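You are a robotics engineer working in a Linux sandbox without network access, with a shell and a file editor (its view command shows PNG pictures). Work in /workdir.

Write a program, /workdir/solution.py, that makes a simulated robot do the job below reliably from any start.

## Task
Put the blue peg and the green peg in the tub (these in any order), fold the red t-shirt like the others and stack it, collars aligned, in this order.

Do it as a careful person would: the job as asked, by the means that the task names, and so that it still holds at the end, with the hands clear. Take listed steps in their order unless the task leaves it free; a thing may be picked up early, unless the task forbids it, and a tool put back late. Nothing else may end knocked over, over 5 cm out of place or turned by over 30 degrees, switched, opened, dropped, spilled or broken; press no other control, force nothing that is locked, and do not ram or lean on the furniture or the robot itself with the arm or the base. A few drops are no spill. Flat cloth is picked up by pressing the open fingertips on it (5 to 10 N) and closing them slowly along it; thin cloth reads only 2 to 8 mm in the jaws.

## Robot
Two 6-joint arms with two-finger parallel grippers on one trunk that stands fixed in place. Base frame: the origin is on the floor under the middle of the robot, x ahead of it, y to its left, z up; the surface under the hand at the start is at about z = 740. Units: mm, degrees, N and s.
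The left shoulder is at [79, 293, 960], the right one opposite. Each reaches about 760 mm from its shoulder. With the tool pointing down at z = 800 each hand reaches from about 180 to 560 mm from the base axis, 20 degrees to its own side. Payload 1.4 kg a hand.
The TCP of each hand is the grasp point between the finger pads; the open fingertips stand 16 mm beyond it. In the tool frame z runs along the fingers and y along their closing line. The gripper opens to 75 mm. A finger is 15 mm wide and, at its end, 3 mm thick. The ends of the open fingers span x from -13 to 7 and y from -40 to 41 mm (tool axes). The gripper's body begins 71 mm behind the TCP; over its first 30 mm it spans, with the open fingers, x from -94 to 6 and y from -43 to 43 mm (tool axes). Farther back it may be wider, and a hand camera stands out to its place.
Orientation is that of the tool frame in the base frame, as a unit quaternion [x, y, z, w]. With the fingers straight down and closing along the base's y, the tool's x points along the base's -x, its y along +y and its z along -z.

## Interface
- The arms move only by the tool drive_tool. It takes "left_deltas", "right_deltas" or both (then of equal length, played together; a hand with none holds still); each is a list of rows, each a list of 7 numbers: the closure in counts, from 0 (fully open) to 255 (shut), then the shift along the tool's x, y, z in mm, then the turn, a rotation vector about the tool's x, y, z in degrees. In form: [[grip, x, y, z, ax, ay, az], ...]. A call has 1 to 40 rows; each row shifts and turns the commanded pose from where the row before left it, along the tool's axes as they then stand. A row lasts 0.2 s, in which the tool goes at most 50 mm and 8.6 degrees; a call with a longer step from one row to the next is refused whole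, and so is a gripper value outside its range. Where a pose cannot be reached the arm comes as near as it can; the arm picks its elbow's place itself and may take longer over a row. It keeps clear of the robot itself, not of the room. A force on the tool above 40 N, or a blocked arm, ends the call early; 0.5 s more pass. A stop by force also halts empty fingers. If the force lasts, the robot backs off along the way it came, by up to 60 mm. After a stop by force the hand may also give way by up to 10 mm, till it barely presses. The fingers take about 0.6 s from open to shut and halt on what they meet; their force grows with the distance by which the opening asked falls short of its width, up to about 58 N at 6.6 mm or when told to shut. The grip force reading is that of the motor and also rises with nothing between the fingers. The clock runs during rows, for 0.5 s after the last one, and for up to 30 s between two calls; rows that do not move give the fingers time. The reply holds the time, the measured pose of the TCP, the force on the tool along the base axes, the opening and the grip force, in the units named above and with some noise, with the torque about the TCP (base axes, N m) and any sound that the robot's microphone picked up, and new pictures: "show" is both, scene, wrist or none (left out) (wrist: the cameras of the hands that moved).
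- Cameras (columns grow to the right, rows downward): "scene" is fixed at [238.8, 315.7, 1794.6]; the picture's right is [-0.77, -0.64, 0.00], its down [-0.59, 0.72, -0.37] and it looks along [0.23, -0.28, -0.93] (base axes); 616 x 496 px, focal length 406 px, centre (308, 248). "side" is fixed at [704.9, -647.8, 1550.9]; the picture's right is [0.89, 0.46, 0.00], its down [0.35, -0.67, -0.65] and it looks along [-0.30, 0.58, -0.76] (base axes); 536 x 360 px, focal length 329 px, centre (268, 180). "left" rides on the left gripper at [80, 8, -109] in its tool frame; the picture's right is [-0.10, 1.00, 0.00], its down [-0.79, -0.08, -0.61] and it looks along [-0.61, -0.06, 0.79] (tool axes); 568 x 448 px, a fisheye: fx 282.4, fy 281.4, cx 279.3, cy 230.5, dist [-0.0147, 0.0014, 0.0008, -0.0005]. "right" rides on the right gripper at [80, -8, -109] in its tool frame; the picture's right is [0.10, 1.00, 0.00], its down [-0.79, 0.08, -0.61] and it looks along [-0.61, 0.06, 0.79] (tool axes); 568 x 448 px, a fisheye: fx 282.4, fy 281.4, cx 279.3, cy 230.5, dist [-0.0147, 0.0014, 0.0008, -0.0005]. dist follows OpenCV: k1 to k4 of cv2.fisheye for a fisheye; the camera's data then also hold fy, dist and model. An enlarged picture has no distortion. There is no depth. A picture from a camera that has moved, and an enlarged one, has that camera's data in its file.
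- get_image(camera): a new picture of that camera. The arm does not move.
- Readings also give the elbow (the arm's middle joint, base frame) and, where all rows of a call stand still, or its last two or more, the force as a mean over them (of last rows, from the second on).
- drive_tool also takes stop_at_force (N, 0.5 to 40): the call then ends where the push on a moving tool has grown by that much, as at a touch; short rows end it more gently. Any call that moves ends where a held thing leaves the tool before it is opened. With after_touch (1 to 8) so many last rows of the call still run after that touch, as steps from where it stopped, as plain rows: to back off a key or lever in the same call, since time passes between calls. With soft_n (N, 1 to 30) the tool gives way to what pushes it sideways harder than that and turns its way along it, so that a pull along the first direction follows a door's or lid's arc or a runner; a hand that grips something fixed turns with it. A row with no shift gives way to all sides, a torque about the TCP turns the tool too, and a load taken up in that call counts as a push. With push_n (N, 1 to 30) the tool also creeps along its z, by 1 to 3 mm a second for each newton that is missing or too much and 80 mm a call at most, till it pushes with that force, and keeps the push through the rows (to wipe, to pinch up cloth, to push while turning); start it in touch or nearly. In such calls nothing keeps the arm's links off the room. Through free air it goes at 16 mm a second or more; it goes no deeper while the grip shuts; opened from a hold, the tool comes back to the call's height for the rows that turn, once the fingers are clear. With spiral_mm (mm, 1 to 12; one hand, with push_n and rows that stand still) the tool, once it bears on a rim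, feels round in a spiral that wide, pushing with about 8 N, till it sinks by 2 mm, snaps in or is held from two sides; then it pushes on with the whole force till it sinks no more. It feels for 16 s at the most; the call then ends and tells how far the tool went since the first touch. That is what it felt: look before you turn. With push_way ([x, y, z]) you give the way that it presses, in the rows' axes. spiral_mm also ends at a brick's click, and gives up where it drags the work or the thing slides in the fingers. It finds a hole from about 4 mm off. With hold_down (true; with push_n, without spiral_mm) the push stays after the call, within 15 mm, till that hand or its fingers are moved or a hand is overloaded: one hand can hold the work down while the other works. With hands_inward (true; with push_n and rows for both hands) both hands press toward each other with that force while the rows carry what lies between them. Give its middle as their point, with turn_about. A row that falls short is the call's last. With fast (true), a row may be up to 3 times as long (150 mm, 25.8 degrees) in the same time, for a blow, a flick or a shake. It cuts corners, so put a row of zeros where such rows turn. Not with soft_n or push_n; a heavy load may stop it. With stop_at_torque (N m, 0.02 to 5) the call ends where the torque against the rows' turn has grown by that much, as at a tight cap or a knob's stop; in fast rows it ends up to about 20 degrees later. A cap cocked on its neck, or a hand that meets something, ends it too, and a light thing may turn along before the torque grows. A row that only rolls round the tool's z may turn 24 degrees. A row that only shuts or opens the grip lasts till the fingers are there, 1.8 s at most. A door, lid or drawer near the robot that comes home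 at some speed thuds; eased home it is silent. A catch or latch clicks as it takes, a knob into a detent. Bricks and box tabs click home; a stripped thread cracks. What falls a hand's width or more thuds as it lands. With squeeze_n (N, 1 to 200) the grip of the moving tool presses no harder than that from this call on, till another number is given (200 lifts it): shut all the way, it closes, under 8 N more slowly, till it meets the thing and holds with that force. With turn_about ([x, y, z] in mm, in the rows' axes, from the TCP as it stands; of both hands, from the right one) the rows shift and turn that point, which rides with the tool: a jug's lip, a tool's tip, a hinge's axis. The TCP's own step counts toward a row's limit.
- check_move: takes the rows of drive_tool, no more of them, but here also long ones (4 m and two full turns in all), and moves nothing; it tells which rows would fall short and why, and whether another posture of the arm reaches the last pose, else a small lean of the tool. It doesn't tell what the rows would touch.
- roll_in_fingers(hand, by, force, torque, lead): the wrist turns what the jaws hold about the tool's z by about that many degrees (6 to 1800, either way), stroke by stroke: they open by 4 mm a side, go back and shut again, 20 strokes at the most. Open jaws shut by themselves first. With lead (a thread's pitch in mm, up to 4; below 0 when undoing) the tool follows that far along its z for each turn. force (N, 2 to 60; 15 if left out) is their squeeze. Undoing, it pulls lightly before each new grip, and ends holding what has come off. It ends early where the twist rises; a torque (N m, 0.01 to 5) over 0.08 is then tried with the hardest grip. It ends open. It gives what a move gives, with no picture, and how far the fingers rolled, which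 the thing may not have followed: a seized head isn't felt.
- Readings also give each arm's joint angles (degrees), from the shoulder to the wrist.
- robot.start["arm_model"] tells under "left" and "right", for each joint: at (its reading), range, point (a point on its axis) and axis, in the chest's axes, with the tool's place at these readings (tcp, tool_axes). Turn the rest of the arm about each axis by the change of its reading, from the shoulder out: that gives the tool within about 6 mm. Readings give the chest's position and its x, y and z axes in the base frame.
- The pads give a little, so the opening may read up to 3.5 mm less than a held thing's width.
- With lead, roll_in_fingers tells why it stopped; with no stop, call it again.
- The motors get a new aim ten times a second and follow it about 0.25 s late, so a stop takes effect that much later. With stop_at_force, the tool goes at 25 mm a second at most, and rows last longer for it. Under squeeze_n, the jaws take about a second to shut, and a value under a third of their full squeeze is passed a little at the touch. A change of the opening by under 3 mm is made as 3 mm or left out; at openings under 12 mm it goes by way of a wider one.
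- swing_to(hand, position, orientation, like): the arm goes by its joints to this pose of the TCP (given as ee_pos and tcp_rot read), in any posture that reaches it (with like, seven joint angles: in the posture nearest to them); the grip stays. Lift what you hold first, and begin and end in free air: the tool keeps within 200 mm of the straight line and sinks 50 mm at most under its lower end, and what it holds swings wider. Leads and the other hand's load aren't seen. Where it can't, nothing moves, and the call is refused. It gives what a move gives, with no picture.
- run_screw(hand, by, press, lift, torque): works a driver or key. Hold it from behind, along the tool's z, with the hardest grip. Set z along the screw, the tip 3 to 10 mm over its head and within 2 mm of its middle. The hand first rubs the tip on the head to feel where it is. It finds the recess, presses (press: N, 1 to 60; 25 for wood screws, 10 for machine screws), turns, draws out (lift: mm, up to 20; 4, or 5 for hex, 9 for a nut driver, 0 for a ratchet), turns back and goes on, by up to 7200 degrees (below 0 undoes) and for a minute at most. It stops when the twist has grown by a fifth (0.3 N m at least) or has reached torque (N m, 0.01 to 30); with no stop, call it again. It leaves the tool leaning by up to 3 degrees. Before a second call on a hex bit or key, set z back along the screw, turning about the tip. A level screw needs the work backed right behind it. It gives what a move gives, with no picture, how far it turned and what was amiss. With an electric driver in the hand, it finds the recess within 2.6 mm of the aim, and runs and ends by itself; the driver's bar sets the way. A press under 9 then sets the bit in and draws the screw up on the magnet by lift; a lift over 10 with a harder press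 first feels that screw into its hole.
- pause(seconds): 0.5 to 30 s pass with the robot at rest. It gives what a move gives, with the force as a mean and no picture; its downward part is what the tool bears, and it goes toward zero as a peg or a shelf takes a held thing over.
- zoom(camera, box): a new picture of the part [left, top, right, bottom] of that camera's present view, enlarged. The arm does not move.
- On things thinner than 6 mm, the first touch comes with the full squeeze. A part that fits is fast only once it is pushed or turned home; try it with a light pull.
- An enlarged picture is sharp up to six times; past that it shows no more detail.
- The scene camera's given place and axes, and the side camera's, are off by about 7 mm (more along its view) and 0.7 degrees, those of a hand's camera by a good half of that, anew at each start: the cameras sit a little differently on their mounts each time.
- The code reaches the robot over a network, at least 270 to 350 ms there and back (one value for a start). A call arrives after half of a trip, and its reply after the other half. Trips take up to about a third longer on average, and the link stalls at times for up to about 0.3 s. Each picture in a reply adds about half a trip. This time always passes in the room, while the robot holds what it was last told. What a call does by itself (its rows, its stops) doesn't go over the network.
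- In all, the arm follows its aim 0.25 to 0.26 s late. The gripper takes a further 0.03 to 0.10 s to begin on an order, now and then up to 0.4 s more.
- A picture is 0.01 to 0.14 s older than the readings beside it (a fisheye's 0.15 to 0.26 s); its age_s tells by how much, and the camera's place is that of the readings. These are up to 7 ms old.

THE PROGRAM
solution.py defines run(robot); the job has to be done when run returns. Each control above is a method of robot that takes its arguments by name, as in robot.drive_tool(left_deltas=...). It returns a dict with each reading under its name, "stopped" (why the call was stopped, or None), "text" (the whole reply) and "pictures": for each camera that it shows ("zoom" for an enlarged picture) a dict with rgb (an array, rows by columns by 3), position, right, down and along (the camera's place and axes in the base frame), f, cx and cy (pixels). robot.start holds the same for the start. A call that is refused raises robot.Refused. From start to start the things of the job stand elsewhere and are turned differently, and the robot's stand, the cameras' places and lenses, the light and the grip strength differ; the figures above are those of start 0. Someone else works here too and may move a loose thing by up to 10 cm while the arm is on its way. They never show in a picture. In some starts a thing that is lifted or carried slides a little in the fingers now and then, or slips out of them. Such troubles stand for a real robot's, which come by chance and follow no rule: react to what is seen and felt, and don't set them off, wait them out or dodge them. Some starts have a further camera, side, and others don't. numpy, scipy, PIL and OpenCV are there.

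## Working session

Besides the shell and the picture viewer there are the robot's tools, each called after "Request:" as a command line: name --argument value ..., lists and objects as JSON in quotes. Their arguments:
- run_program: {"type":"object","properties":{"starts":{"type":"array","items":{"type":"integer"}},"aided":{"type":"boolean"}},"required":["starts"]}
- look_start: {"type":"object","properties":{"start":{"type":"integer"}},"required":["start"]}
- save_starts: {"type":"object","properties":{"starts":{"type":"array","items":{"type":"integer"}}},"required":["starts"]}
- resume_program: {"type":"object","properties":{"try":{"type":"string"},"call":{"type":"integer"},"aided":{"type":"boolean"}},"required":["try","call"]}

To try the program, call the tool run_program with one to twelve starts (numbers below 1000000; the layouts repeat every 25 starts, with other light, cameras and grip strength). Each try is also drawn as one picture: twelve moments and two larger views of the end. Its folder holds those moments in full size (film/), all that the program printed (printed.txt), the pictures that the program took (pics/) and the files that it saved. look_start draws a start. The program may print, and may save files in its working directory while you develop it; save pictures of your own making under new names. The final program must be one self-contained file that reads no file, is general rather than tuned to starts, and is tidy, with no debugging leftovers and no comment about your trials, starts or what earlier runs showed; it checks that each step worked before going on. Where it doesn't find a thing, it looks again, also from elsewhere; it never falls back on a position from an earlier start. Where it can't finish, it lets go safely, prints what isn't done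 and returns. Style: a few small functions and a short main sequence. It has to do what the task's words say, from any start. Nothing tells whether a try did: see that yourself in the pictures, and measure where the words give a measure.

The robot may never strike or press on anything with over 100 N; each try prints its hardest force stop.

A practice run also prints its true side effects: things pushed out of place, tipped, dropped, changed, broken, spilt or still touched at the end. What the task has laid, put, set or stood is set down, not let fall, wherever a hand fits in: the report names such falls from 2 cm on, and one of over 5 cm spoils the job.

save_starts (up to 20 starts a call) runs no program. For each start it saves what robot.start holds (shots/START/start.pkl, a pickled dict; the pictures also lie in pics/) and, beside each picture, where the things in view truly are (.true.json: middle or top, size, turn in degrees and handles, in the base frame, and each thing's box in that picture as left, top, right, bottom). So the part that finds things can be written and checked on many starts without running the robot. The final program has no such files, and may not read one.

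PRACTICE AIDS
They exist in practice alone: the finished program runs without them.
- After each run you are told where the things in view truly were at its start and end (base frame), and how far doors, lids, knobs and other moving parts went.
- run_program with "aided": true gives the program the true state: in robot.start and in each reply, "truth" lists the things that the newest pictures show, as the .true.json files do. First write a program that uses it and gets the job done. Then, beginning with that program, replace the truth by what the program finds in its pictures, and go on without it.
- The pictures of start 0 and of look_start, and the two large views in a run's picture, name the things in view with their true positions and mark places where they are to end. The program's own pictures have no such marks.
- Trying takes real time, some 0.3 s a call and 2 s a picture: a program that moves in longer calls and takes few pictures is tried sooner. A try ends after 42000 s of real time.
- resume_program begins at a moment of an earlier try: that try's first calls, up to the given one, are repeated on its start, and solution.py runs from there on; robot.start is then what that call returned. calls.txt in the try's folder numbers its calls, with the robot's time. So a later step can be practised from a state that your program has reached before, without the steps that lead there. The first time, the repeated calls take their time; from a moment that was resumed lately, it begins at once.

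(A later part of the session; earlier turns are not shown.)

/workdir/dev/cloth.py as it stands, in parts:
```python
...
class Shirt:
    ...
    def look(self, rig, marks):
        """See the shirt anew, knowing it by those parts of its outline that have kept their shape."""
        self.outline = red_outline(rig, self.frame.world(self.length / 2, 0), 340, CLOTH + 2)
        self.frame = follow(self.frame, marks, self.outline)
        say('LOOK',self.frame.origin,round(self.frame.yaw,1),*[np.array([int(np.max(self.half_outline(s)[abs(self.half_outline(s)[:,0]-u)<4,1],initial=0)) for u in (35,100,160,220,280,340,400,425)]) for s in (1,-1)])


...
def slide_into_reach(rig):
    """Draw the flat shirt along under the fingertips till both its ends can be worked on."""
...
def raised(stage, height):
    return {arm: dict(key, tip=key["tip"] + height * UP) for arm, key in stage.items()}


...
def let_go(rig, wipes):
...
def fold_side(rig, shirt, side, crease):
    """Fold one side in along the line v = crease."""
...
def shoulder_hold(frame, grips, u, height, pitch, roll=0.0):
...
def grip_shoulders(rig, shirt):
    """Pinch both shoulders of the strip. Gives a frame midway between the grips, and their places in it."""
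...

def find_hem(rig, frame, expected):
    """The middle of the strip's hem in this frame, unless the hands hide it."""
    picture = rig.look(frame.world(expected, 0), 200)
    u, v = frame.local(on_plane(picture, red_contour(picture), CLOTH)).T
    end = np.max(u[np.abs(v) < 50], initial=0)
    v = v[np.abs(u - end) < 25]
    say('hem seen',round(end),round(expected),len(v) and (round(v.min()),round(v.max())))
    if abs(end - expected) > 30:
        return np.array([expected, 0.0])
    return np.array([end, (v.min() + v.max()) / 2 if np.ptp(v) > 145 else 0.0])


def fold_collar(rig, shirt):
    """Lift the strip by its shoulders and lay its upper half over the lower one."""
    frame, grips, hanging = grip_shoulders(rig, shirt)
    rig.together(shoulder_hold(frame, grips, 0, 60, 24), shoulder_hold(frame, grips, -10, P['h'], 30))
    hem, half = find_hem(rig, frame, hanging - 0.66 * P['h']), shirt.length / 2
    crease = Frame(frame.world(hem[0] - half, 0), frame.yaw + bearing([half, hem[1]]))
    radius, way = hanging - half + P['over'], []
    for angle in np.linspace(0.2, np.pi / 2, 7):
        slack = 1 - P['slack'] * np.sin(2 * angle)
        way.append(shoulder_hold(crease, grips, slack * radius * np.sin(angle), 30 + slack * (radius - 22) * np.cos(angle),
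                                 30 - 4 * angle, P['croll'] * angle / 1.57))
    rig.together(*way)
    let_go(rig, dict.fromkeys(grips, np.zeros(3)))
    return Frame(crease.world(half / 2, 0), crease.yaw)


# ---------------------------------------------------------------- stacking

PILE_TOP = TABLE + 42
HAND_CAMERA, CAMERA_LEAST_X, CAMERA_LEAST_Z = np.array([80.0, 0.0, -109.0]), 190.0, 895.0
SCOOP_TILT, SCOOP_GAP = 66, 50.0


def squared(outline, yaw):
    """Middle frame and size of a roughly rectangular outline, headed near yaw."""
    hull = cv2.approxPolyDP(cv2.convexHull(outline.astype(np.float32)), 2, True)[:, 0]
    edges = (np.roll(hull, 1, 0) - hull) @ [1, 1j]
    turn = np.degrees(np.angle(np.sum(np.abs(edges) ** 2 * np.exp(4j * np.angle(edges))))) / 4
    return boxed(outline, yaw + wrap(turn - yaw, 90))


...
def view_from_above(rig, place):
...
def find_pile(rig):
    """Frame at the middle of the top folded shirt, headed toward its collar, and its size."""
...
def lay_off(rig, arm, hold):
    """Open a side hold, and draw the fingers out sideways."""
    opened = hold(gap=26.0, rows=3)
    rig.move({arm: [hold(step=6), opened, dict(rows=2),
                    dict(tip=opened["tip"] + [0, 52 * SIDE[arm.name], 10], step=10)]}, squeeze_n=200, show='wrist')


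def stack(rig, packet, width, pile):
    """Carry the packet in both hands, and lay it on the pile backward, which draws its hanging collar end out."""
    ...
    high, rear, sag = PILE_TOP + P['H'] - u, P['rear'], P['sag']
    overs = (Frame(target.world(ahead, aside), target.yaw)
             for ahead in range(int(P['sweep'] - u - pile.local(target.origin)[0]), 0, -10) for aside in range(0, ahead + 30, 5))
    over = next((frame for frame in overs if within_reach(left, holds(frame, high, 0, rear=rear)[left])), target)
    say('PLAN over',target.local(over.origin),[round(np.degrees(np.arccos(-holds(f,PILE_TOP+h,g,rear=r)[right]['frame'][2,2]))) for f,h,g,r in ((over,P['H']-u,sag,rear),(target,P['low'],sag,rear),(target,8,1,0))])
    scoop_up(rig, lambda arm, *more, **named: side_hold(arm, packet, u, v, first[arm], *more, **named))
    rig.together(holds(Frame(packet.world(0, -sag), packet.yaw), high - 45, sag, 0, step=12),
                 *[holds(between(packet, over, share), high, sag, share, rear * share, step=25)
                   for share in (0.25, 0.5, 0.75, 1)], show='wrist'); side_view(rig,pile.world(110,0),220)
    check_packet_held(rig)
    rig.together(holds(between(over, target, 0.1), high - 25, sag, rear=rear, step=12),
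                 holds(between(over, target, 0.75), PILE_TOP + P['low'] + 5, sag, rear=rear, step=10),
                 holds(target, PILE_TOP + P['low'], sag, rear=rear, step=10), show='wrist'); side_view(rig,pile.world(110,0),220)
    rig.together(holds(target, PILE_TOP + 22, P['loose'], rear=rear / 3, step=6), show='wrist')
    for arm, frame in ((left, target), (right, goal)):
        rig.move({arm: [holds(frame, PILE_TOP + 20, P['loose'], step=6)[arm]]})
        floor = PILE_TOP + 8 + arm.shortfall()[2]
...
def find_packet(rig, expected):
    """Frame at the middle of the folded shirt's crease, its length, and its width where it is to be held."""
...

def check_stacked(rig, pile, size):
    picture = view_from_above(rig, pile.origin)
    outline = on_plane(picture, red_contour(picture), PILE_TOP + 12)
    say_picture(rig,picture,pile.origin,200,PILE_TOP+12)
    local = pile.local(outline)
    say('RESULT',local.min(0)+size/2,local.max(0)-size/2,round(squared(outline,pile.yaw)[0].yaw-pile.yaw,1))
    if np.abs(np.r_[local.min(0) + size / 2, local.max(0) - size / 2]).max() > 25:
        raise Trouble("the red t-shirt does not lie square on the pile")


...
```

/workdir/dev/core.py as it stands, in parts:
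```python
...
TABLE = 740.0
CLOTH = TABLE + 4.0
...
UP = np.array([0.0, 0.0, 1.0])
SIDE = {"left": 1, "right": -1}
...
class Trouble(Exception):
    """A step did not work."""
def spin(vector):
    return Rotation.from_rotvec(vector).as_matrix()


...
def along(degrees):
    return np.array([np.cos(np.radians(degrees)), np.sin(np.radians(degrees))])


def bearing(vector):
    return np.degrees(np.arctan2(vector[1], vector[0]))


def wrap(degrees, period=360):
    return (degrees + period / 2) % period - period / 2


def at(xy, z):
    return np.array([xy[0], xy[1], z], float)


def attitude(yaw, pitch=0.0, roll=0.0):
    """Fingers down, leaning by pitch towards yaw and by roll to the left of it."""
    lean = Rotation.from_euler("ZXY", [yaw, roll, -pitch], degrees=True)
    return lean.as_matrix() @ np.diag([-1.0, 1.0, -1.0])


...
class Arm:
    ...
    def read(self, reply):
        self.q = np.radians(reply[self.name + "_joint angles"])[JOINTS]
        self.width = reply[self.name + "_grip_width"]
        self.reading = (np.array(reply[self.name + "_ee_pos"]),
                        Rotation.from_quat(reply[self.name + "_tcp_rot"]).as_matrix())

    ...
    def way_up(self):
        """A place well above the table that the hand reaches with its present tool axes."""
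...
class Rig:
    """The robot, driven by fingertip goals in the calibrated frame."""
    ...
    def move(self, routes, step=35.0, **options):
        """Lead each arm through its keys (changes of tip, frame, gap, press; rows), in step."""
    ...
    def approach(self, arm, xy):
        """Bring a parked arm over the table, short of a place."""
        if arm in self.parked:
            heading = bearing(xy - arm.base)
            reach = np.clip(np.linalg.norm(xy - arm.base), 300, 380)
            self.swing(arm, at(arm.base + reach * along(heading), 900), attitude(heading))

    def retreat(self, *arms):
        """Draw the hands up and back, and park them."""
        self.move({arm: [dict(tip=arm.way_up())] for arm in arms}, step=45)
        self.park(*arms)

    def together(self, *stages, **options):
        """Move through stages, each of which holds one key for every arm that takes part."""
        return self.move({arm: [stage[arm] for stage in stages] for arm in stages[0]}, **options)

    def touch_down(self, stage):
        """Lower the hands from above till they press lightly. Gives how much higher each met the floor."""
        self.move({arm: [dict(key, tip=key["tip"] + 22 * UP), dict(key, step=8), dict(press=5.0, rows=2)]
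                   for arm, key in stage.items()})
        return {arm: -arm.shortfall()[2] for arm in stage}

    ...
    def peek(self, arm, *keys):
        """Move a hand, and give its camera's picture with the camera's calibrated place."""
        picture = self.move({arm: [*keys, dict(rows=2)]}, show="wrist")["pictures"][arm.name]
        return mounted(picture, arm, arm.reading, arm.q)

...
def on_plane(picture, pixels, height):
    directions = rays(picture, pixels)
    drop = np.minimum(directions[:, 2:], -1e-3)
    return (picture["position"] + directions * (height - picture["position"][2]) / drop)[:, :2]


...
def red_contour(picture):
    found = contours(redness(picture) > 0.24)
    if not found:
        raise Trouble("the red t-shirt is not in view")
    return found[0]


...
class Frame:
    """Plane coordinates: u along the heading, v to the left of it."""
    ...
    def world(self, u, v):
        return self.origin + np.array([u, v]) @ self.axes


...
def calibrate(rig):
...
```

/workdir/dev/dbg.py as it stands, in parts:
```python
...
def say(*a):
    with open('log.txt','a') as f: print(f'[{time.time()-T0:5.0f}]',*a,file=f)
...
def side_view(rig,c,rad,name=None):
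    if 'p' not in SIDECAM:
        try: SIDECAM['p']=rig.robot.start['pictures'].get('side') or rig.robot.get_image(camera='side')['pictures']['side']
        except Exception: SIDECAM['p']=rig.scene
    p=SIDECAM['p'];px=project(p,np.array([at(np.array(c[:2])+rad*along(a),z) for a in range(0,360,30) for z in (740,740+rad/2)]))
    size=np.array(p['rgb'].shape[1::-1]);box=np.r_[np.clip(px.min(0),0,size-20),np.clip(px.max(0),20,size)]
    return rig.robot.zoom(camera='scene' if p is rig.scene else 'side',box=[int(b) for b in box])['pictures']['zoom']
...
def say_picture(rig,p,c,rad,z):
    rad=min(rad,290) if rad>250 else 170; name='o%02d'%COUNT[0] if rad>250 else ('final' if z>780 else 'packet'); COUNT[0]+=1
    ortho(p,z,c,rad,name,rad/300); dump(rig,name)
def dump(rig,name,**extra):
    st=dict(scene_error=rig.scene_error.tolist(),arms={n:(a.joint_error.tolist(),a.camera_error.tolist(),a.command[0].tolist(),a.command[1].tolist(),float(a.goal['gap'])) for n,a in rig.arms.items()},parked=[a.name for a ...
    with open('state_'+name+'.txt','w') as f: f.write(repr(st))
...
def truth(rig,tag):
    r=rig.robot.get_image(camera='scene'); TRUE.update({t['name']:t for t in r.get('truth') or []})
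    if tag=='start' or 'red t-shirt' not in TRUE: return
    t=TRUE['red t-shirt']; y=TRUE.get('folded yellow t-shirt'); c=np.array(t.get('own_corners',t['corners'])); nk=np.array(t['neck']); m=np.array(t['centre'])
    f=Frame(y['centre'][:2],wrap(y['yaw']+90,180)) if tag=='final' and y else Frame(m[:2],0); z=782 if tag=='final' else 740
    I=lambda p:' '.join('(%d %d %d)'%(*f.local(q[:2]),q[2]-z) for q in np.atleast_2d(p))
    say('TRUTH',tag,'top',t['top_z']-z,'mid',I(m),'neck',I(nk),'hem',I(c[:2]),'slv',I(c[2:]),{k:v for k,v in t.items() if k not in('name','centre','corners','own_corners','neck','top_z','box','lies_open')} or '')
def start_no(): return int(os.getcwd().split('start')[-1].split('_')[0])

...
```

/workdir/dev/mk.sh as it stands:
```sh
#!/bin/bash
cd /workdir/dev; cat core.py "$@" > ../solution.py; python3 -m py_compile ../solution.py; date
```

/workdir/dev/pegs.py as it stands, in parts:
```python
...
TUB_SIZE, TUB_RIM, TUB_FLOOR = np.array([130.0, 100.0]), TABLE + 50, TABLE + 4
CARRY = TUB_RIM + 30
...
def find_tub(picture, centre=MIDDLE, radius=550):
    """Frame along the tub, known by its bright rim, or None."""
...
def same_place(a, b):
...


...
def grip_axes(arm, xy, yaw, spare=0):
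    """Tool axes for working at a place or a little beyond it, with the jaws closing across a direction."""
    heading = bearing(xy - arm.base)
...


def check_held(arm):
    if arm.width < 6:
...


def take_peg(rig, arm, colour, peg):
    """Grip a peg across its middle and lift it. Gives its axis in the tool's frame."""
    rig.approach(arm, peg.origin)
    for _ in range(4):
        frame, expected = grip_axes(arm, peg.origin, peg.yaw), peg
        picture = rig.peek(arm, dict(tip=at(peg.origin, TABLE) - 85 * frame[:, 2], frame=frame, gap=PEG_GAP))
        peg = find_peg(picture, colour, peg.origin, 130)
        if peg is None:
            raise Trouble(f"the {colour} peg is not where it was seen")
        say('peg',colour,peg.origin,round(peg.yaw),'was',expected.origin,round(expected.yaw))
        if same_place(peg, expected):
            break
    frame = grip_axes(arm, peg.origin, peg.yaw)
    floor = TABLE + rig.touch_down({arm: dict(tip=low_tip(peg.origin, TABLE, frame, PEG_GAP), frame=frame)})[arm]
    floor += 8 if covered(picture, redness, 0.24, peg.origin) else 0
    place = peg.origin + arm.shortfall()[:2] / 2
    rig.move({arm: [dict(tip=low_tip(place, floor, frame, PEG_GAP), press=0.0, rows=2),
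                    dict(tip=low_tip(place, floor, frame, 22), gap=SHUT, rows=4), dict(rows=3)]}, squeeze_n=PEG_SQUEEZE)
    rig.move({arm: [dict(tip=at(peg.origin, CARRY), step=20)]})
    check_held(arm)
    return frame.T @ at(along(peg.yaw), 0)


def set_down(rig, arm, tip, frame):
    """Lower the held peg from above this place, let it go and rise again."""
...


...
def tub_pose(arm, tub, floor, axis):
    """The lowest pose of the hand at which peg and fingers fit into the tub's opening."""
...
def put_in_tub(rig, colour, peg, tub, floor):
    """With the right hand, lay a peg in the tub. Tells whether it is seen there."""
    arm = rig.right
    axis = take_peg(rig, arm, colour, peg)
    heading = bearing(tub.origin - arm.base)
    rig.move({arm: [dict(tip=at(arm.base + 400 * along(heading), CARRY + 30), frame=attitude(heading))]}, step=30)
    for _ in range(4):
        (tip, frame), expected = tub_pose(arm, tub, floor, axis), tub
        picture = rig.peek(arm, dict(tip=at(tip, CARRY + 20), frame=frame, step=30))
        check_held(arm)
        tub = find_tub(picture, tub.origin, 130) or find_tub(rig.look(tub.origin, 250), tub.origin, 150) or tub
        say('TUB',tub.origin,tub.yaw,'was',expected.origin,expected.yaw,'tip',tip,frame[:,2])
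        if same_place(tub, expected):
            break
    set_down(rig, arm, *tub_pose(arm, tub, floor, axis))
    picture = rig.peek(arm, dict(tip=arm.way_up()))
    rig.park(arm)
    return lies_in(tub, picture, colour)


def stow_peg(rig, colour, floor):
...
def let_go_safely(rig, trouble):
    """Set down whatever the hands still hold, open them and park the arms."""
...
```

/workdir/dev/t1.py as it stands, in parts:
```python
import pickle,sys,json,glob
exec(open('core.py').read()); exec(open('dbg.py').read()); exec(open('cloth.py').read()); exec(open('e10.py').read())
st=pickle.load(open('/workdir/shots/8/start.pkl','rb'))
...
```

```bash
cd /workdir/dev; grep -h " fit " ../runs/02[0-3]_*/log.txt | awk '{printf "%.2f ",$NF}'; echo; cp cloth.py cloth_v5.py; cp pegs.py pegs_v5.py
python3 - <<'E'
import re
s=open('pegs.py').read()
s=s.replace('''    frame = grip_axes(arm, peg.origin, peg.yaw)
    floor = TABLE''','''    frame = spin(UP * np.radians(wrap(peg.yaw - expected.yaw, 180))) @ frame
    floor = TABLE''')
old=s[s.index("    heading = bearing(tub.origin - arm.base)\n    rig.move({arm: [dict(tip=at(arm.base + 400"):s.index("    picture = rig.peek(arm, dict(tip=arm.way_up()))")]
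new='''    for _ in range(4):
        heading = bearing(tub.origin - arm.base)
        (tip, frame), expected = tub_pose(arm, tub, floor, axis), tub
        picture = rig.peek(arm, dict(tip=at(arm.base + 400 * along(heading), CARRY + 30), frame=attitude(heading), step=30),
                           dict(tip=at(tip, CARRY + 20), frame=frame, step=30))
        check_held(arm)
        tub = find_tub(picture, tub.origin, 130) or find_tub(rig.look(tub.origin, 250), tub.origin, 150) or tub
        say('TUB',tub.origin,tub.yaw,'was',expected.origin,expected.yaw,'tip',tip,frame[:,2])
        if same_place(tub, expected):
            break
    set_down(rig, arm, tip + at(tub.origin - expected.origin, 0), frame)
'''
s=s.replace(old,new)
open('pegs.py','w').write(s)

s=open('cloth.py').read()
old=s[s.index("def find_hem"):s.index("# ---------------------------------------------------------------- stacking")]
new='''def find_hem(rig, frame, expected):
    """The middle of the strip's hem in this frame, as far as the hands leave it in view."""
    picture = rig.look(frame.world(*expected), 200)
    u, v = (frame.local(on_plane(picture, red_contour(picture), CLOTH)) - expected).T
    end = np.max(u[np.abs(v) < 50], initial=-99)
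    v = v[np.abs(u - end) < 25]
    say('hem seen',expected,round(end),len(v) and (round(v.min()),round(v.max())))
    if abs(end) > 30:
        return expected
    return expected + [end, (v.min() + v.max()) / 2 if np.ptp(v) > 145 else 0.0]


def fold_collar(rig, shirt, last_side):
    """Lift the strip by its shoulders and lay its upper half over the lower one."""
    frame, grips, hanging = grip_shoulders(rig, shirt)
    rig.together(shoulder_hold(frame, grips, 0, 60, 24), shoulder_hold(frame, grips, -10, P['h'], 30))
    u, v = frame.local(shirt.outline).T
    v = v[u > u.max() - 40]
    hem, half = find_hem(rig, frame, np.array([hanging - 0.66 * P['h'], (v.min() + v.max()) / 2])), shirt.length / 2
    crease = Frame(frame.world(hem[0] - half, 0), frame.yaw + bearing([half, hem[1]]))
    radius, way = hanging - half + P['over'], []
    for angle in np.linspace(0.2, np.pi / 2, 7):
        swerve = min(angle / 0.6, 1, (np.pi / 2 - angle) / 0.7)
        slack = 1 - P['slack'] * np.sin(2 * angle)
        aside = {arm: grip - [0, swerve * (P['bias'] * last_side + P['narrow'] * SIDE[arm.name])] for arm, grip in grips.items()}
        way.append(shoulder_hold(crease, aside, slack * radius * np.sin(angle), 30 + slack * (radius - 22) * np.cos(angle),
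                                 30 - 4 * angle, P['croll'] * angle / 1.57))
    rig.together(*way[:3]); side_view(rig,crease.world(80,0),200)
    rig.together(*way[3:])
    let_go(rig, dict.fromkeys(grips, np.zeros(3)))
    return Frame(crease.world(half / 2, 0), crease.yaw)


'''
s=s.replace(old,new)
old=s[s.index("def check_stacked"):]
new='''def pat_flat(rig, pile):
    """Press the air out of the top shirt with the open fingertips."""
    arm = rig.right
    rig.approach(arm, pile.origin)
    for u, v in ((25, 42), (25, -42), (-30, -42), (-30, 42), (-85, 42), (-85, -42)):
        place = np.maximum(pile.world(u, v), [PAT_LEAST_X, -np.inf])
        stage = {arm: dict(tip=at(place, PILE_TOP + 12), frame=attitude(pile.yaw), gap=56.0, press=0.0)}
        rig.together(raised(stage, 50))
        rig.touch_down(stage)
        rig.together(raised(stage, 50), step=12)
    rig.retreat(arm)


def check_stacked(rig, pile, size):
    picture = view_from_above(rig, pile.origin)
    outline = on_plane(picture, red_contour(picture), PILE_TOP + 18)
    say_picture(rig,picture,pile.origin,200,PILE_TOP+18)
    local = pile.local(outline)
    say('RESULT',local.min(0)+size/2,local.max(0)-size/2,round(squared(outline,pile.yaw)[0].yaw-pile.yaw,1))
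    if np.abs(np.r_[local.min(0) + size / 2, local.max(0) - size / 2]).max() > 25:
        raise Trouble("the red t-shirt does not lie square on the pile")


def fold_shirt(rig):
    """Fold the shirt as wide as those on the pile. Gives a frame at the middle of the packet."""
    _, size = find_pile(rig)
    shirt = slide_into_reach(rig)
    first = -1 if shirt.frame.world(shirt.length, 0)[1] > 0 else 1
    for side in (first, -first):
        fold_side(rig, shirt, side, size[1] / 2)
    truth(rig,'strip'); say('TOP sleeve',-first)
    return fold_collar(rig, shirt, -first)


def stack_shirt(rig, folded):
    for _ in range(3):
        pile, size = find_pile(rig); truth(rig,'packet')
        packet, length, width = find_packet(rig, folded)
        if np.abs([length, width] - size).max() > 45:
            raise Trouble("the red t-shirt is not folded neatly")
        try:
            stack(rig, packet, width, Frame(pile.world(P['ahead'] - length / 2, P['side']), pile.yaw))
        except Trouble as trouble:
            let_go_safely(rig, trouble)
            continue
        truth(rig,'final')
        pat_flat(rig, pile)
        return check_stacked(rig, pile, size)
    raise Trouble("the red t-shirt is not on the pile")


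def fold_and_stack(rig):
    stack_shirt(rig, fold_shirt(rig))
'''
s=s.replace(old,new)
s=s.replace("SCOOP_TILT, SCOOP_GAP = 66, 50.0","SCOOP_TILT, SCOOP_GAP = 66, 50.0\nPAT_LEAST_X = 240.0")
s=s.replace(", show='wrist'); side_view(rig,pile.world(110,0),220)",")").replace(", show='wrist')",")")
open('cloth.py','w').write(s)
E
cat > e18.py <<'E'

P=dict(spress=3.,back=54,more=1,wipe=45,wdir=90,wrise=8,rise=55,short1=8,short2=0,margin=15,spread=9,h=275,over=36,croll=-10,toe=10,
       depth=37,ltilt=74,H=230,low=35,sag=4,sweep=180,loose=1,side=-5,g=75,rear=25,rshare=.6,rsplay=-25,share=0.3,sbite=42,swipe=55,cbite=39,slack=0.0,ahead=3,bias=0,narrow=0)
VARIANTS={0:dict(bias=25),
 1:dict(sag=1),
 2:dict(narrow=18,sag=1),
 3:dict(bias=25),
 4:dict(bias=25,sag=1),
 5:dict(narrow=18),
 6:dict(),
 7:dict(bias=25,spread=12),
 8:dict(sag=1,spread=12),
 9:dict(narrow=18,spread=12),
 10:dict(bias=25,sag=1),
 11:dict(),
 12:dict(spread=12)}
def experiment(robot):
    rig=Rig(robot); P.update(VARIANTS[start_no()%25]); say(VARIANTS[start_no()%25])
    say('fit',calibrate(rig)); dump(rig,'cal'); truth(rig,'start')
    try:
        stow_peg(rig,'blue',TUB_FLOOR); stow_peg(rig,'green',TUB_FLOOR+12)
    except Trouble as t: say('PEGFAIL',t)
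    try: fold_and_stack(rig)
    finally:
        side_view(rig,[320,-410],220); truth(rig,'final')
E
./mk.sh dbg.py pegs.py cloth.py e18.py; timeout 550 python3 mock.py 'PLAN |FAILED|TROUBLE|hem seen' 2>&1 | grep -v "PLAN first\|PLAN over" | cut -c1-200
```

```text
0.89 0.72 0.92 0.55 0.55 0.70 0.38 0.52 0.60 0.76 0.49 0.49 0.81 0.66 0.65 0.56 0.66 0.77 0.47 0.66 0.71 0.46 0.65 0.53 
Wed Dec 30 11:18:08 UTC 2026
== 0 
   hem seen [210.3   0.4] 1 (-87, 85)
   PLAN 75 0 0 0
== 1 
   hem seen [210.3   0.6] 1 (-87, 85)
   PLAN 75 0 8 -10
== 2 
   hem seen [210.3  -0.8] 1 (-86, 86)
   PLAN 75 0 0 -10
== 3 
   hem seen [209.9   0.1] 1 (-85, 86)
   PLAN 75 0 0 -5
== 4 {"left tip ['pinch_edges', 'touch_down']", "left tip ['grip_shoulders', 'pinch_edges']"}
   hem seen [197.1  -1.3] 2 (-85, 86)
   PLAN 75 0 0 -25
== 5 
   hem seen [196.9  -0.5] 1 (-85, 87)
   PLAN 75 0 0 -15
== 6 
   hem seen [210.6   0. ] 1 (-86, 86)
   PLAN 75 0 0 35
== 7 
   hem seen [210.2  -0.5] 1 (-85, 86)
   PLAN 75 0 0 0
== 8 
   hem seen [210.    0.2] 2 (-86, 86)
   PLAN 80 0 16 -20
== 9 
   hem seen [210.9  -0.2] 1 (-86, 86)
   PLAN 75 0 8 5
== 10 
   hem seen [210.7   0.3] 1 (-86, 86)
   PLAN 75 0 0 0
== 11 
   hem seen [210.2  -0.2] 1 (-86, 86)
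   PLAN 75 0 0 -5
== 12 
   hem seen [207.6  -0.7] 1 (-86, 86)
   PLAN 80 10 56 -30
```

Request:
run_program --starts '[150,151,152,153,154,155,156,157,158,159,160,162]' --aided true

```text
start 150: the program ran to its end; ended at 415 s after 183 calls; force stops 0; side effects: green peg was let fall 3 cm into its place; picture: runs/024_start150/film.png
truly, at the start (base frame, mm): blue peg middle [430.0, 394.0, 747.0], turned -41.0 degrees; peg tub top [601.0, -387.0, 744.0], turned -83.0 degrees; green peg middle [560.0, 404.0, 747.0], turned -52.0 degrees; red t-shirt middle [444.0, 15.0, 742.0], its own corners (two of the hem, then the upper outer ends) [[677.0, 179.0, 742.0], [674.0, -154.0, 742.0], [326.0, -236.0, 743.0], [332.0, 269.0, 743.0]], the middle of its top edge [241.0, 17.0, 742.0], 100% lying open; black key stem middle [370.0, 795.0, 764.0], turned -90.0 degrees; brass contact rail middle [435.0, 777.0, 755.0], turned -90.0 degrees; black key stem middle [370.0, 830.0, 764.0], turned -90.0 degrees; black key stem middle [370.0, 865.0, 764.0], turned -90.0 degrees; black key stem middle [370.0, 900.0, 764.0], turned -90.0 degrees; folded yellow t-shirt middle [339.0, -402.0, 771.0], turned -86.0 degrees; folded blue t-shirt middle [352.0, -407.0, 750.0], turned -89.0 degrees
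truly, at the end (base frame, mm): blue peg middle [610.0, -384.0, 751.0], turned 85.0 degrees; peg tub top [596.0, -386.0, 744.0], turned -82.0 degrees; green peg middle [567.0, -380.0, 751.0], turned -96.0 degrees; red t-shirt middle [319.0, -404.0, 794.0], its own corners (two of the hem, then the upper outer ends) [[395.0, -384.0, 792.0], [380.0, -395.0, 791.0], [376.0, -415.0, 796.0], [301.0, -389.0, 790.0]], the middle of its top edge [435.0, -400.0, 783.0], 28% lying open; white test lead middle [312.0, -664.0, 743.0]; folded yellow t-shirt middle [338.0, -400.0, 771.0], turned -87.0 degrees; red test lead middle [312.0, -766.0, 743.0]; folded blue t-shirt middle [350.0, -406.0, 750.0], turned -89.0 degrees; black key stem middle [370.0, 795.0, 764.0], turned -90.0 degrees; white test plug middle [430.0, -640.0, 746.0], turned -90.0 degrees; black key stem middle [370.0, 830.0, 764.0], turned -90.0 degrees; white test plug middle [430.0, -688.0, 746.0], turned -90.0 degrees; brass contact rail middle [435.0, 777.0, 755.0], turned -90.0 degrees; black key stem middle [370.0, 865.0, 764.0], turned -90.0 degrees; red test plug middle [430.0, -742.0, 746.0], turned -90.0 degrees; red test plug middle [430.0, -790.0, 746.0], turned -90.0 degrees
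trouble: the right hand cannot reach [ 619. -388.  762.]

start 151: the program ran to its end; ended at 458 s after 197 calls; force stops 0; side effects: none; picture: runs/024_start151/film.png
truly, at the start (base frame, mm): blue peg middle [649.0, 306.0, 747.0], turned 142.0 degrees; peg tub top [574.0, -357.0, 744.0], turned -56.0 degrees; green peg middle [241.0, 252.0, 747.0], turned -48.0 degrees; red t-shirt middle [401.0, -35.0, 742.0], its own corners (two of the hem, then the upper outer ends) [[621.0, 146.0, 742.0], [643.0, -186.0, 742.0], [303.0, -295.0, 743.0], [269.0, 209.0, 743.0]], the middle of its top edge [199.0, -49.0, 742.0], 100% lying open; folded yellow t-shirt middle [276.0, -421.0, 771.0], turned -91.0 degrees; folded blue t-shirt middle [287.0, -430.0, 750.0], turned -93.0 degrees; black key stem middle [320.0, 745.0, 764.0], turned -90.0 degrees; brass contact rail middle [385.0, 727.0, 755.0], turned -90.0 degrees; tub middle [574.0, -357.0, 765.0], turned -56.0 degrees; black key stem middle [320.0, 780.0, 764.0], turned -90.0 degrees; black key stem middle [320.0, 815.0, 764.0], turned -90.0 degrees
truly, at the end (base frame, mm): blue peg middle [578.0, -346.0, 751.0], turned -80.0 degrees; peg tub top [574.0, -357.0, 744.0], turned -56.0 degrees; green peg middle [584.0, -347.0, 766.0], turned 98.0 degrees; red t-shirt middle [267.0, -418.0, 795.0], its own corners (two of the hem, then the upper outer ends) [[348.0, -378.0, 788.0], [318.0, -408.0, 794.0], [318.0, -456.0, 792.0], [289.0, -404.0, 787.0]], the middle of its top edge [381.0, -433.0, 783.0], 28% lying open; white test lead middle [262.0, -714.0, 743.0]; folded yellow t-shirt middle [276.0, -421.0, 771.0], turned -91.0 degrees; folded blue t-shirt middle [287.0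, -431.0, 750.0], turned -94.0 degrees; black key stem middle [320.0, 745.0, 764.0], turned -90.0 degrees; black key stem middle [320.0, 780.0, 764.0], turned -90.0 degrees; red test lead middle [262.0, -816.0, 743.0]; white test plug middle [380.0, -690.0, 746.0], turned -90.0 degrees; brass contact rail middle [385.0, 727.0, 755.0], turned -90.0 degrees; white test plug middle [380.0, -738.0, 746.0], turned -90.0 degrees; red test plug middle [380.0, -792.0, 746.0], turned -90.0 degrees
trouble: the peg is not in the jaws

start 152: the program ran to its end; ended at 414 s after 190 calls; force stops 0; side effects: none; picture: runs/024_start152/film.png
truly, at the start (base frame, mm): blue peg middle [598.0, 302.0, 747.0], turned 85.0 degrees; peg tub top [533.0, -441.0, 744.0], turned -75.0 degrees; green peg middle [237.0, 354.0, 747.0], turned -130.0 degrees; red t-shirt middle [393.0, -10.0, 742.0], its own corners (two of the hem, then the upper outer ends) [[602.0, 184.0, 742.0], [643.0, -146.0, 742.0], [310.0, -274.0, 743.0], [248.0, 226.0, 743.0]], the middle of its top edge [192.0, -35.0, 742.0], 100% lying open; folded yellow t-shirt middle [298.0, -392.0, 771.0], turned -87.0 degrees; folded blue t-shirt middle [310.0, -398.0, 750.0], turned -89.0 degrees; black key stem middle [320.0, 795.0, 764.0], turned -90.0 degrees; brass contact rail middle [385.0, 777.0, 755.0], turned -90.0 degrees; black key stem middle [320.0, 830.0, 764.0], turned -90.0 degrees; black key stem middle [320.0, 865.0, 764.0], turned -90.0 degrees
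truly, at the end (base frame, mm): blue peg middle [535.0, -430.0, 751.0], turned -92.0 degrees; peg tub top [533.0, -441.0, 744.0], turned -75.0 degrees; green peg middle [540.0, -433.0, 766.0], turned 79.0 degrees; red t-shirt middle [289.0, -397.0, 793.0], its own corners (two of the hem, then the upper outer ends) [[354.0, -356.0, 789.0], [370.0, -438.0, 789.0], [296.0, -362.0, 801.0], [344.0, -329.0, 791.0]], the middle of its top edge [406.0, -393.0, 783.0], 29% lying open; white test lead middle [262.0, -664.0, 743.0]; red test lead middle [262.0, -766.0, 743.0]; folded yellow t-shirt middle [298.0, -392.0, 771.0], turned -87.0 degrees; folded blue t-shirt middle [310.0, -398.0, 750.0], turned -89.0 degrees; white test plug middle [380.0, -640.0, 746.0], turned -90.0 degrees; white test plug middle [380.0, -688.0, 746.0], turned -90.0 degrees; red test plug middle [380.0, -742.0, 746.0], turned -90.0 degrees; brass contact rail middle [385.0, 777.0, 755.0], turned -90.0 degrees; red test plug middle [380.0, -790.0, 746.0], turned -90.0 degrees; brown test plug middle [381.0, -844.0, 746.0], turned -90.0 degrees
trouble: it found no way there; nothing moved

start 153: the program ran to its end; ended at 403 s after 178 calls; force stops 0; side effects: none; picture: runs/024_start153/film.png
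truly, at the start (base frame, mm): blue peg middle [470.0, 269.0, 747.0], turned -137.0 degrees; peg tub top [647.0, -342.0, 744.0], turned -73.0 degrees; green peg middle [444.0, 348.0, 747.0], turned 159.0 degrees; red t-shirt middle [440.0, -22.0, 742.0], its own corners (two of the hem, then the upper outer ends) [[661.0, 158.0, 742.0], [681.0, -174.0, 742.0], [341.0, -281.0, 743.0], [309.0, 222.0, 743.0]], the middle of its top edge [238.0, -35.0, 742.0], 100% lying open; folded yellow t-shirt middle [355.0, -392.0, 771.0], turned -70.0 degrees; folded blue t-shirt middle [368.0, -393.0, 750.0], turned -73.0 degrees
truly, at the end (base frame, mm): blue peg middle [653.0, -335.0, 751.0], turned 111.0 degrees; peg tub top [647.0, -342.0, 744.0], turned -73.0 degrees; green peg middle [647.0, -362.0, 765.0], turned 61.0 degrees; red t-shirt middle [344.0, -394.0, 794.0], its own corners (two of the hem, then the upper outer ends) [[399.0, -370.0, 788.0], [415.0, -417.0, 791.0], [422.0, -441.0, 792.0], [401.0, -366.0, 790.0]], the middle of its top edge [453.0, -356.0, 783.0], 30% lying open; white test lead middle [312.0, -664.0, 743.0]; red test lead middle [312.0, -766.0, 743.0]; folded yellow t-shirt middle [355.0, -391.0, 771.0], turned -70.0 degrees; folded blue t-shirt middle [368.0, -393.0, 750.0], turned -73.0 degrees; white test plug middle [430.0, -640.0, 746.0], turned -90.0 degrees; white test plug middle [430.0, -688.0, 746.0], turned -90.0 degrees; brass contact rail middle [435.0, 777.0, 755.0], turned -90.0 degrees; red test plug middle [430.0, -742.0, 746.0], turned -90.0 degrees; red test plug middle [430.0, -790.0, 746.0], turned -90.0 degrees

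start 154: the program ran to its end; ended at 415 s after 189 calls; force stops 0; side effects: none; picture: runs/024_start154/film.png
truly, at the start (base frame, mm): blue peg middle [359.0, 389.0, 747.0], turned 166.0 degrees; peg tub top [543.0, -225.0, 744.0], turned -98.0 degrees; green peg middle [628.0, 434.0, 747.0], turned 84.0 degrees; red t-shirt middle [408.0, 96.0, 742.0], its own corners (two of the hem, then the upper outer ends) [[624.0, 283.0, 742.0], [653.0, -49.0, 742.0], [316.0, -165.0, 743.0], [271.0, 338.0, 743.0]], the middle of its top edge [206.0, 78.0, 742.0], 100% lying open; folded yellow t-shirt middle [289.0, -352.0, 771.0], turned -80.0 degrees; tub middle [543.0, -225.0, 765.0], turned -98.0 degrees; folded blue t-shirt middle [302.0, -351.0, 750.0], turned -83.0 degrees
truly, at the end (base frame, mm): blue peg middle [549.0, -229.0, 751.0], turned 78.0 degrees; peg tub top [543.0, -225.0, 744.0], turned -98.0 degrees; green peg middle [545.0, -225.0, 766.0], turned 81.0 degrees; red t-shirt middle [295.0, -354.0, 794.0], its own corners (two of the hem, then the upper outer ends) [[353.0, -338.0, 796.0], [344.0, -338.0, 789.0], [337.0, -319.0, 806.0], [322.0, -274.0, 796.0]], the middle of its top edge [395.0, -330.0, 765.0], 27% lying open; white test lead middle [262.0, -564.0, 743.0]; red test lead middle [262.0, -666.0, 743.0]; white test plug middle [380.0, -588.0, 746.0], turned -90.0 degrees; folded yellow t-shirt middle [280.0, -357.0, 771.0], turned -80.0 degrees; white test plug middle [380.0, -540.0, 746.0], turned -90.0 degrees; red test plug middle [380.0, -642.0, 746.0], turned -90.0 degrees; red test plug middle [380.0, -690.0, 746.0], turned -90.0 degrees; folded blue t-shirt middle [296.0, -355.0, 750.0],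 turned -82.0 degrees; brown test plug middle [381.0, -744.0, 746.0], turned -90.0 degrees; brass contact rail middle [385.0, 877.0, 755.0], turned -90.0 degrees

start 155: the program ran to its end; ended at 421 s after 187 calls; force stops 0; side effects: none; picture: runs/024_start155/film.png
truly, at the start (base frame, mm): blue peg middle [537.0, 463.0, 747.0], turned 66.0 degrees; peg tub top [570.0, -248.0, 744.0], turned -79.0 degrees; green peg middle [317.0, 401.0, 747.0], turned 105.0 degrees; red t-shirt middle [399.0, 103.0, 742.0], its own corners (two of the hem, then the upper outer ends) [[618.0, 285.0, 742.0], [641.0, -47.0, 742.0], [302.0, -157.0, 743.0], [267.0, 346.0, 743.0]], the middle of its top edge [197.0, 88.0, 742.0], 100% lying open; black key stem middle [320.0, 895.0, 764.0], turned -90.0 degrees; brass contact rail middle [385.0, 877.0, 755.0], turned -90.0 degrees; black key stem middle [320.0, 930.0, 764.0], turned -90.0 degrees; folded yellow t-shirt middle [272.0, -333.0, 771.0], turned -92.0 degrees; black key stem middle [320.0, 965.0, 764.0], turned -90.0 degrees; folded blue t-shirt middle [282.0, -344.0, 750.0], turned -95.0 degrees; black key stem middle [320.0, 1000.0, 764.0], turned -90.0 degrees; tub middle [570.0, -248.0, 765.0], turned -79.0 degrees
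truly, at the end (base frame, mm): blue peg middle [568.0, -256.0, 751.0], turned 94.0 degrees; peg tub top [570.0, -248.0, 744.0], turned -79.0 degrees; green peg middle [571.0, -255.0, 766.0], turned 88.0 degrees; red t-shirt middle [282.0, -337.0, 795.0], its own corners (two of the hem, then the upper outer ends) [[357.0, -308.0, 792.0], [332.0, -336.0, 789.0], [305.0, -312.0, 803.0], [322.0, -342.0, 791.0]], the middle of its top edge [394.0, -337.0, 766.0], 28% lying open; white test lead middle [262.0, -564.0, 743.0]; red test lead middle [262.0, -666.0, 743.0]; white test plug middle [380.0, -588.0, 746.0], turned -90.0 degrees; white test plug middle [380.0, -540.0, 746.0], turned -90.0 degrees; red test plug middle [380.0, -642.0, 746.0], turned -90.0 degrees; folded yellow t-shirt middle [272.0, -333.0, 771.0], turned -92.0 degrees; red test plug middle [380.0, -690.0, 746.0], turned -90.0 degrees; folded blue t-shirt middle [282.0, -343.0, 750.0], turned -95.0 degrees; brown test plug middle [381.0, -744.0, 746.0], turned -90.0 degrees

start 156: the program ran to its end; ended at 432 s after 187 calls; force stops 0; side effects: none; picture: runs/024_start156/film.png
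truly, at the start (base frame, mm): blue peg middle [425.0, 323.0, 747.0], turned -173.0 degrees; peg tub top [632.0, -323.0, 744.0], turned -61.0 degrees; green peg middle [512.0, 251.0, 747.0], turned 17.0 degrees; red t-shirt middle [476.0, 21.0, 742.0], its own corners (two of the hem, then the upper outer ends) [[703.0, 193.0, 742.0], [711.0, -140.0, 742.0], [367.0, -234.0, 743.0], [355.0, 270.0, 743.0]], the middle of its top edge [273.0, 16.0, 742.0], 100% lying open; black key stem middle [370.0, 795.0, 764.0], turned -90.0 degrees; brass contact rail middle [435.0, 777.0, 755.0], turned -90.0 degrees; black key stem middle [370.0, 830.0, 764.0], turned -90.0 degrees; black key stem middle [370.0, 865.0, 764.0], turned -90.0 degrees; black key stem middle [370.0, 900.0, 764.0], turned -90.0 degrees
truly, at the end (base frame, mm): blue peg middle [650.0, -313.0, 751.0], turned 105.0 degrees; peg tub top [632.0, -323.0, 744.0], turned -61.0 degrees; green peg middle [619.0, -319.0, 753.0], turned -77.0 degrees; red t-shirt middle [352.0, -452.0, 795.0], its own corners (two of the hem, then the upper outer ends) [[419.0, -442.0, 786.0], [401.0, -463.0, 792.0], [383.0, -438.0, 811.0], [435.0, -412.0, 788.0]], the middle of its top edge [443.0, -476.0, 784.0], 27% lying open; white test lead middle [312.0, -664.0, 743.0]; folded yellow t-shirt middle [346.0, -461.0, 771.0], turned -110.0 degrees; red test lead middle [312.0, -766.0, 743.0]; folded blue t-shirt middle [352.0, -469.0, 750.0], turned -112.0 degrees; white test plug middle [430.0, -640.0, 746.0], turned -90.0 degrees; white test plug middle [430.0, -688.0, 746.0], turned -90.0 degrees; red test plug middle [430.0, -742.0, 746.0], turned -90.0 degrees; brass contact rail middle [435.0, 777.0, 755.0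], turned -90.0 degrees; red test plug middle [430.0, -790.0, 746.0], turned -90.0 degrees

start 157: the program ran to its end; ended at 412 s after 187 calls; force stops 0; side effects: none; picture: runs/024_start157/film.png
truly, at the start (base frame, mm): blue peg middle [377.0, 379.0, 747.0], turned -91.0 degrees; peg tub top [577.0, -380.0, 744.0], turned -115.0 degrees; green peg middle [468.0, 396.0, 747.0], turned 31.0 degrees; red t-shirt middle [400.0, 54.0, 742.0], its own corners (two of the hem, then the upper outer ends) [[624.0, 231.0, 742.0], [639.0, -102.0, 742.0], [297.0, -204.0, 743.0], [274.0, 301.0, 743.0]], the middle of its top edge [197.0, 45.0, 742.0], 100% lying open; black key stem middle [320.0, 845.0, 764.0], turned -90.0 degrees; brass contact rail middle [385.0, 827.0, 755.0], turned -90.0 degrees; black key stem middle [320.0, 880.0, 764.0], turned -90.0 degrees; black key stem middle [320.0, 915.0, 764.0], turned -90.0 degrees; folded yellow t-shirt middle [319.0, -392.0, 771.0], turned -90.0 degrees; black key stem middle [320.0, 950.0, 764.0], turned -90.0 degrees; folded blue t-shirt middle [330.0, -400.0, 750.0], turned -92.0 degrees
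truly, at the end (base frame, mm): blue peg middle [586.0, -391.0, 751.0], turned -106.0 degrees; peg tub top [577.0, -380.0, 744.0], turned -115.0 degrees; green peg middle [570.0, -374.0, 751.0], turned -95.0 degrees; red t-shirt middle [306.0, -397.0, 793.0], its own corners (two of the hem, then the upper outer ends) [[359.0, -359.0, 790.0], [375.0, -432.0, 790.0], [365.0, -387.0, 788.0], [342.0, -319.0, 792.0]], the middle of its top edge [427.0, -400.0, 783.0], 30% lying open; white test lead middle [262.0, -614.0, 743.0]; red test lead middle [262.0, -716.0, 743.0]; folded yellow t-shirt middle [319.0, -391.0, 771.0], turned -90.0 degrees; white test plug middle [380.0, -590.0, 746.0], turned -90.0 degrees; white test plug middle [380.0, -638.0, 746.0], turned -90.0 degrees; folded blue t-shirt middle [330.0, -400.0, 750.0], turned -92.0 degrees; red test plug middle [380.0, -692.0, 746.0], turned -90.0 degrees; red test plug middle [380.0, -740.0, 746.0], turned -90.0 degrees; brown test plug middle [381.0, -794.0, 746.0], turned -90.0 degrees

start 158: the program ran to its end; ended at 441 s after 190 calls; force stops 0; side effects: none; picture: runs/024_start158/film.png
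truly, at the start (base frame, mm): blue peg middle [493.0, 428.0, 747.0], turned 6.0 degrees; peg tub top [552.0, -446.0, 744.0], turned -110.0 degrees; green peg middle [461.0, 305.0, 747.0], turned -68.0 degrees; red t-shirt middle [426.0, -4.0, 742.0], its own corners (two of the hem, then the upper outer ends) [[647.0, 176.0, 742.0], [667.0, -156.0, 742.0], [327.0, -263.0, 743.0], [296.0, 240.0, 743.0]], the middle of its top edge [223.0, -17.0, 742.0], 100% lying open; black key stem middle [320.0, 795.0, 764.0], turned -90.0 degrees; brass contact rail middle [385.0, 777.0, 755.0], turned -90.0 degrees; black key stem middle [320.0, 830.0, 764.0], turned -90.0 degrees; black key stem middle [320.0, 865.0, 764.0], turned -90.0 degrees; black key stem middle [320.0, 900.0, 764.0], turned -90.0 degrees; folded yellow t-shirt middle [291.0, -449.0, 771.0], turned -78.0 degrees
truly, at the end (base frame, mm): blue peg middle [548.0, -452.0, 751.0], turned -110.0 degrees; peg tub top [552.0, -446.0, 744.0], turned -110.0 degrees; green peg middle [549.0, -449.0, 766.0], turned -110.0 degrees; red t-shirt middle [304.0, -446.0, 794.0], its own corners (two of the hem, then the upper outer ends) [[364.0, -380.0, 792.0], [381.0, -457.0, 797.0], [324.0, -478.0, 801.0], [333.0, -407.0, 787.0]], the middle of its top edge [410.0, -432.0, 765.0], 30% lying open; white test lead middle [262.0, -664.0, 743.0]; folded yellow t-shirt middle [289.0, -445.0, 771.0], turned -78.0 degrees; folded blue t-shirt middle [303.0, -445.0, 750.0], turned -81.0 degrees; red test lead middle [262.0, -766.0, 743.0]; black key stem middle [320.0, 795.0, 764.0], turned -90.0 degrees; white test plug middle [380.0, -640.0, 746.0], turned -90.0 degrees; white test plug middle [380.0, -688.0, 746.0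], turned -90.0 degrees; brass contact rail middle [385.0, 777.0, 755.0], turned -90.0 degrees; red test plug middle [380.0, -742.0, 746.0], turned -90.0 degrees; red test plug middle [380.0, -790.0, 746.0], turned -90.0 degrees
trouble: it found no way there; nothing moved

start 159: the program ran to its end; ended at 454 s after 198 calls; force stops 0; side effects: none; picture: runs/024_start159/film.png
truly, at the start (base frame, mm): blue peg middle [570.0, 273.0, 747.0], turned -163.0 degrees; peg tub top [615.0, -415.0, 744.0], turned -60.0 degrees; green peg middle [419.0, 371.0, 747.0], turned 84.0 degrees; red t-shirt middle [446.0, 11.0, 742.0], its own corners (two of the hem, then the upper outer ends) [[680.0, 174.0, 742.0], [675.0, -159.0, 742.0], [327.0, -239.0, 743.0], [335.0, 265.0, 743.0]], the middle of its top edge [243.0, 14.0, 742.0], 100% lying open; black key stem middle [370.0, 795.0, 764.0], turned -90.0 degrees; brass contact rail middle [435.0, 777.0, 755.0], turned -90.0 degrees; black key stem middle [370.0, 830.0, 764.0], turned -90.0 degrees; black key stem middle [370.0, 865.0, 764.0], turned -90.0 degrees; black key stem middle [370.0, 900.0, 764.0], turned -90.0 degrees; folded yellow t-shirt middle [311.0, -453.0, 771.0], turned -92.0 degrees; folded blue t-shirt middle [322.0, -463.0, 750.0], turned -94.0 degrees
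truly, at the end (base frame, mm): blue peg middle [633.0, -407.0, 751.0], turned 106.0 degrees; peg tub top [615.0, -415.0, 744.0], turned -60.0 degrees; green peg middle [602.0, -415.0, 753.0], turned -81.0 degrees; red t-shirt middle [298.0, -451.0, 795.0], its own corners (two of the hem, then the upper outer ends) [[385.0, -438.0, 795.0], [376.0, -458.0, 793.0], [361.0, -478.0, 791.0], [324.0, -370.0, 791.0]], the middle of its top edge [402.0, -450.0, 791.0], 28% lying open; white test lead middle [312.0, -664.0, 743.0]; folded yellow t-shirt middle [311.0, -452.0, 771.0], turned -92.0 degrees; folded blue t-shirt middle [322.0, -463.0, 750.0], turned -94.0 degrees; red test lead middle [312.0, -766.0, 743.0]; black key stem middle [370.0, 795.0, 764.0], turned -90.0 degrees; white test plug middle [430.0, -640.0, 746.0], turned -90.0 degrees; white test plug middle [430.0, -688.0, 746.0], turned -90.0 degrees; red test plug middle [430.0, -742.0, 746.0], turned -90.0 degrees; brass contact rail middle [435.0, 777.0, 755.0], turned -90.0 degrees; red test plug middle [430.0, -790.0, 746.0], turned -90.0 degrees
trouble: the peg is not in the jaws

start 160: the program ran to its end; ended at 427 s after 187 calls; force stops 0; side effects: none; picture: runs/024_start160/film.png
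truly, at the start (base frame, mm): blue peg middle [411.0, 264.0, 747.0], turned 144.0 degrees; peg tub top [611.0, -296.0, 744.0], turned -98.0 degrees; green peg middle [559.0, 330.0, 747.0], turned 132.0 degrees; red t-shirt middle [453.0, 11.0, 742.0], its own corners (two of the hem, then the upper outer ends) [[663.0, 204.0, 742.0], [702.0, -127.0, 742.0], [368.0, -253.0, 743.0], [309.0, 249.0, 743.0]], the middle of its top edge [252.0, -12.0, 742.0], 100% lying open; black key stem middle [370.0, 795.0, 764.0], turned -90.0 degrees; folded yellow t-shirt middle [342.0, -431.0, 771.0], turned -84.0 degrees; tub middle [611.0, -296.0, 765.0], turned -98.0 degrees; brass contact rail middle [435.0, 777.0, 755.0], turned -90.0 degrees; folded blue t-shirt middle [356.0, -434.0, 750.0], turned -86.0 degrees; black key stem middle [370.0, 830.0, 764.0], turned -90.0 degrees; black key stem middle [370.0, 865.0, 764.0], turned -90.0 degrees
truly, at the end (base frame, mm): blue peg middle [616.0, -283.0, 751.0], turned -84.0 degrees; peg tub top [611.0, -295.0, 744.0], turned -98.0 degrees; green peg middle [616.0, -288.0, 766.0], turned -88.0 degrees; red t-shirt middle [330.0, -436.0, 795.0], its own corners (two of the hem, then the upper outer ends) [[400.0, -400.0, 793.0], [392.0, -425.0, 786.0], [382.0, -490.0, 791.0], [388.0, -393.0, 798.0]], the middle of its top edge [445.0, -433.0, 786.0], 28% lying open; white test lead middle [312.0, -664.0, 743.0]; folded yellow t-shirt middle [342.0, -430.0, 771.0], turned -84.0 degrees; red test lead middle [312.0, -766.0, 743.0]; folded blue t-shirt middle [355.0, -433.0, 750.0], turned -86.0 degrees; white test plug middle [430.0, -640.0, 746.0], turned -90.0 degrees; white test plug middle [430.0, -688.0, 746.0],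 turned -90.0 degrees; red test plug middle [430.0, -742.0, 746.0], turned -90.0 degrees; red test plug middle [430.0, -790.0, 746.0], turned -90.0 degrees

start 162: the program ran to its end; ended at 419 s after 187 calls; force stops 0; side effects: none; picture: runs/024_start162/film.png
truly, at the start (base frame, mm): blue peg middle [476.0, 258.0, 747.0], turned -121.0 degrees; peg tub top [635.0, -388.0, 744.0], turned -109.0 degrees; green peg middle [372.0, 262.0, 747.0], turned 29.0 degrees; red t-shirt middle [386.0, -73.0, 742.0], its own corners (two of the hem, then the upper outer ends) [[616.0, 95.0, 742.0], [619.0, -237.0, 742.0], [273.0, -326.0, 743.0], [269.0, 178.0, 743.0]], the middle of its top edge [183.0, -75.0, 742.0], 100% lying open; folded yellow t-shirt middle [290.0, -488.0, 771.0], turned -67.0 degrees; black key stem middle [320.0, 745.0, 764.0], turned -90.0 degrees; folded blue t-shirt middle [302.0, -491.0, 750.0], turned -70.0 degrees; brass contact rail middle [385.0, 727.0, 755.0], turned -90.0 degrees; black key stem middle [320.0, 780.0, 764.0], turned -90.0 degrees; tub middle [635.0, -388.0, 765.0], turned -109.0 degrees; black key stem middle [320.0, 815.0, 764.0], turned -90.0 degrees
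truly, at the end (base frame, mm): blue peg middle [643.0, -401.0, 751.0], turned -110.0 degrees; peg tub top [635.0, -388.0, 744.0], turned -109.0 degrees; green peg middle [644.0, -385.0, 766.0], turned -95.0 degrees; red t-shirt middle [282.0, -488.0, 790.0], its own corners (two of the hem, then the upper outer ends) [[331.0, -405.0, 789.0], [357.0, -500.0, 790.0], [375.0, -506.0, 790.0], [291.0, -432.0, 791.0]], the middle of its top edge [384.0, -426.0, 776.0], 32% lying open; folded yellow t-shirt middle [294.0, -508.0, 771.0], turned -62.0 degrees; white test lead middle [262.0, -714.0, 743.0]; folded blue t-shirt middle [303.0, -494.0, 750.0], turned -70.0 degrees; red test lead middle [262.0, -816.0, 743.0]; brass contact rail middle [385.0, 727.0, 755.0], turned -90.0 degrees; white test plug middle [380.0, -690.0, 746.0], turned -90.0 degrees; white test plug middle [380.0, -738.0, 746.0], turned -90.0 degrees; red test plug middle [380.0, -792.0, 746.0], turned -90.0 degrees; red test plug middle [380.0, -840.0, 746.0], turned -90.0 degrees
```

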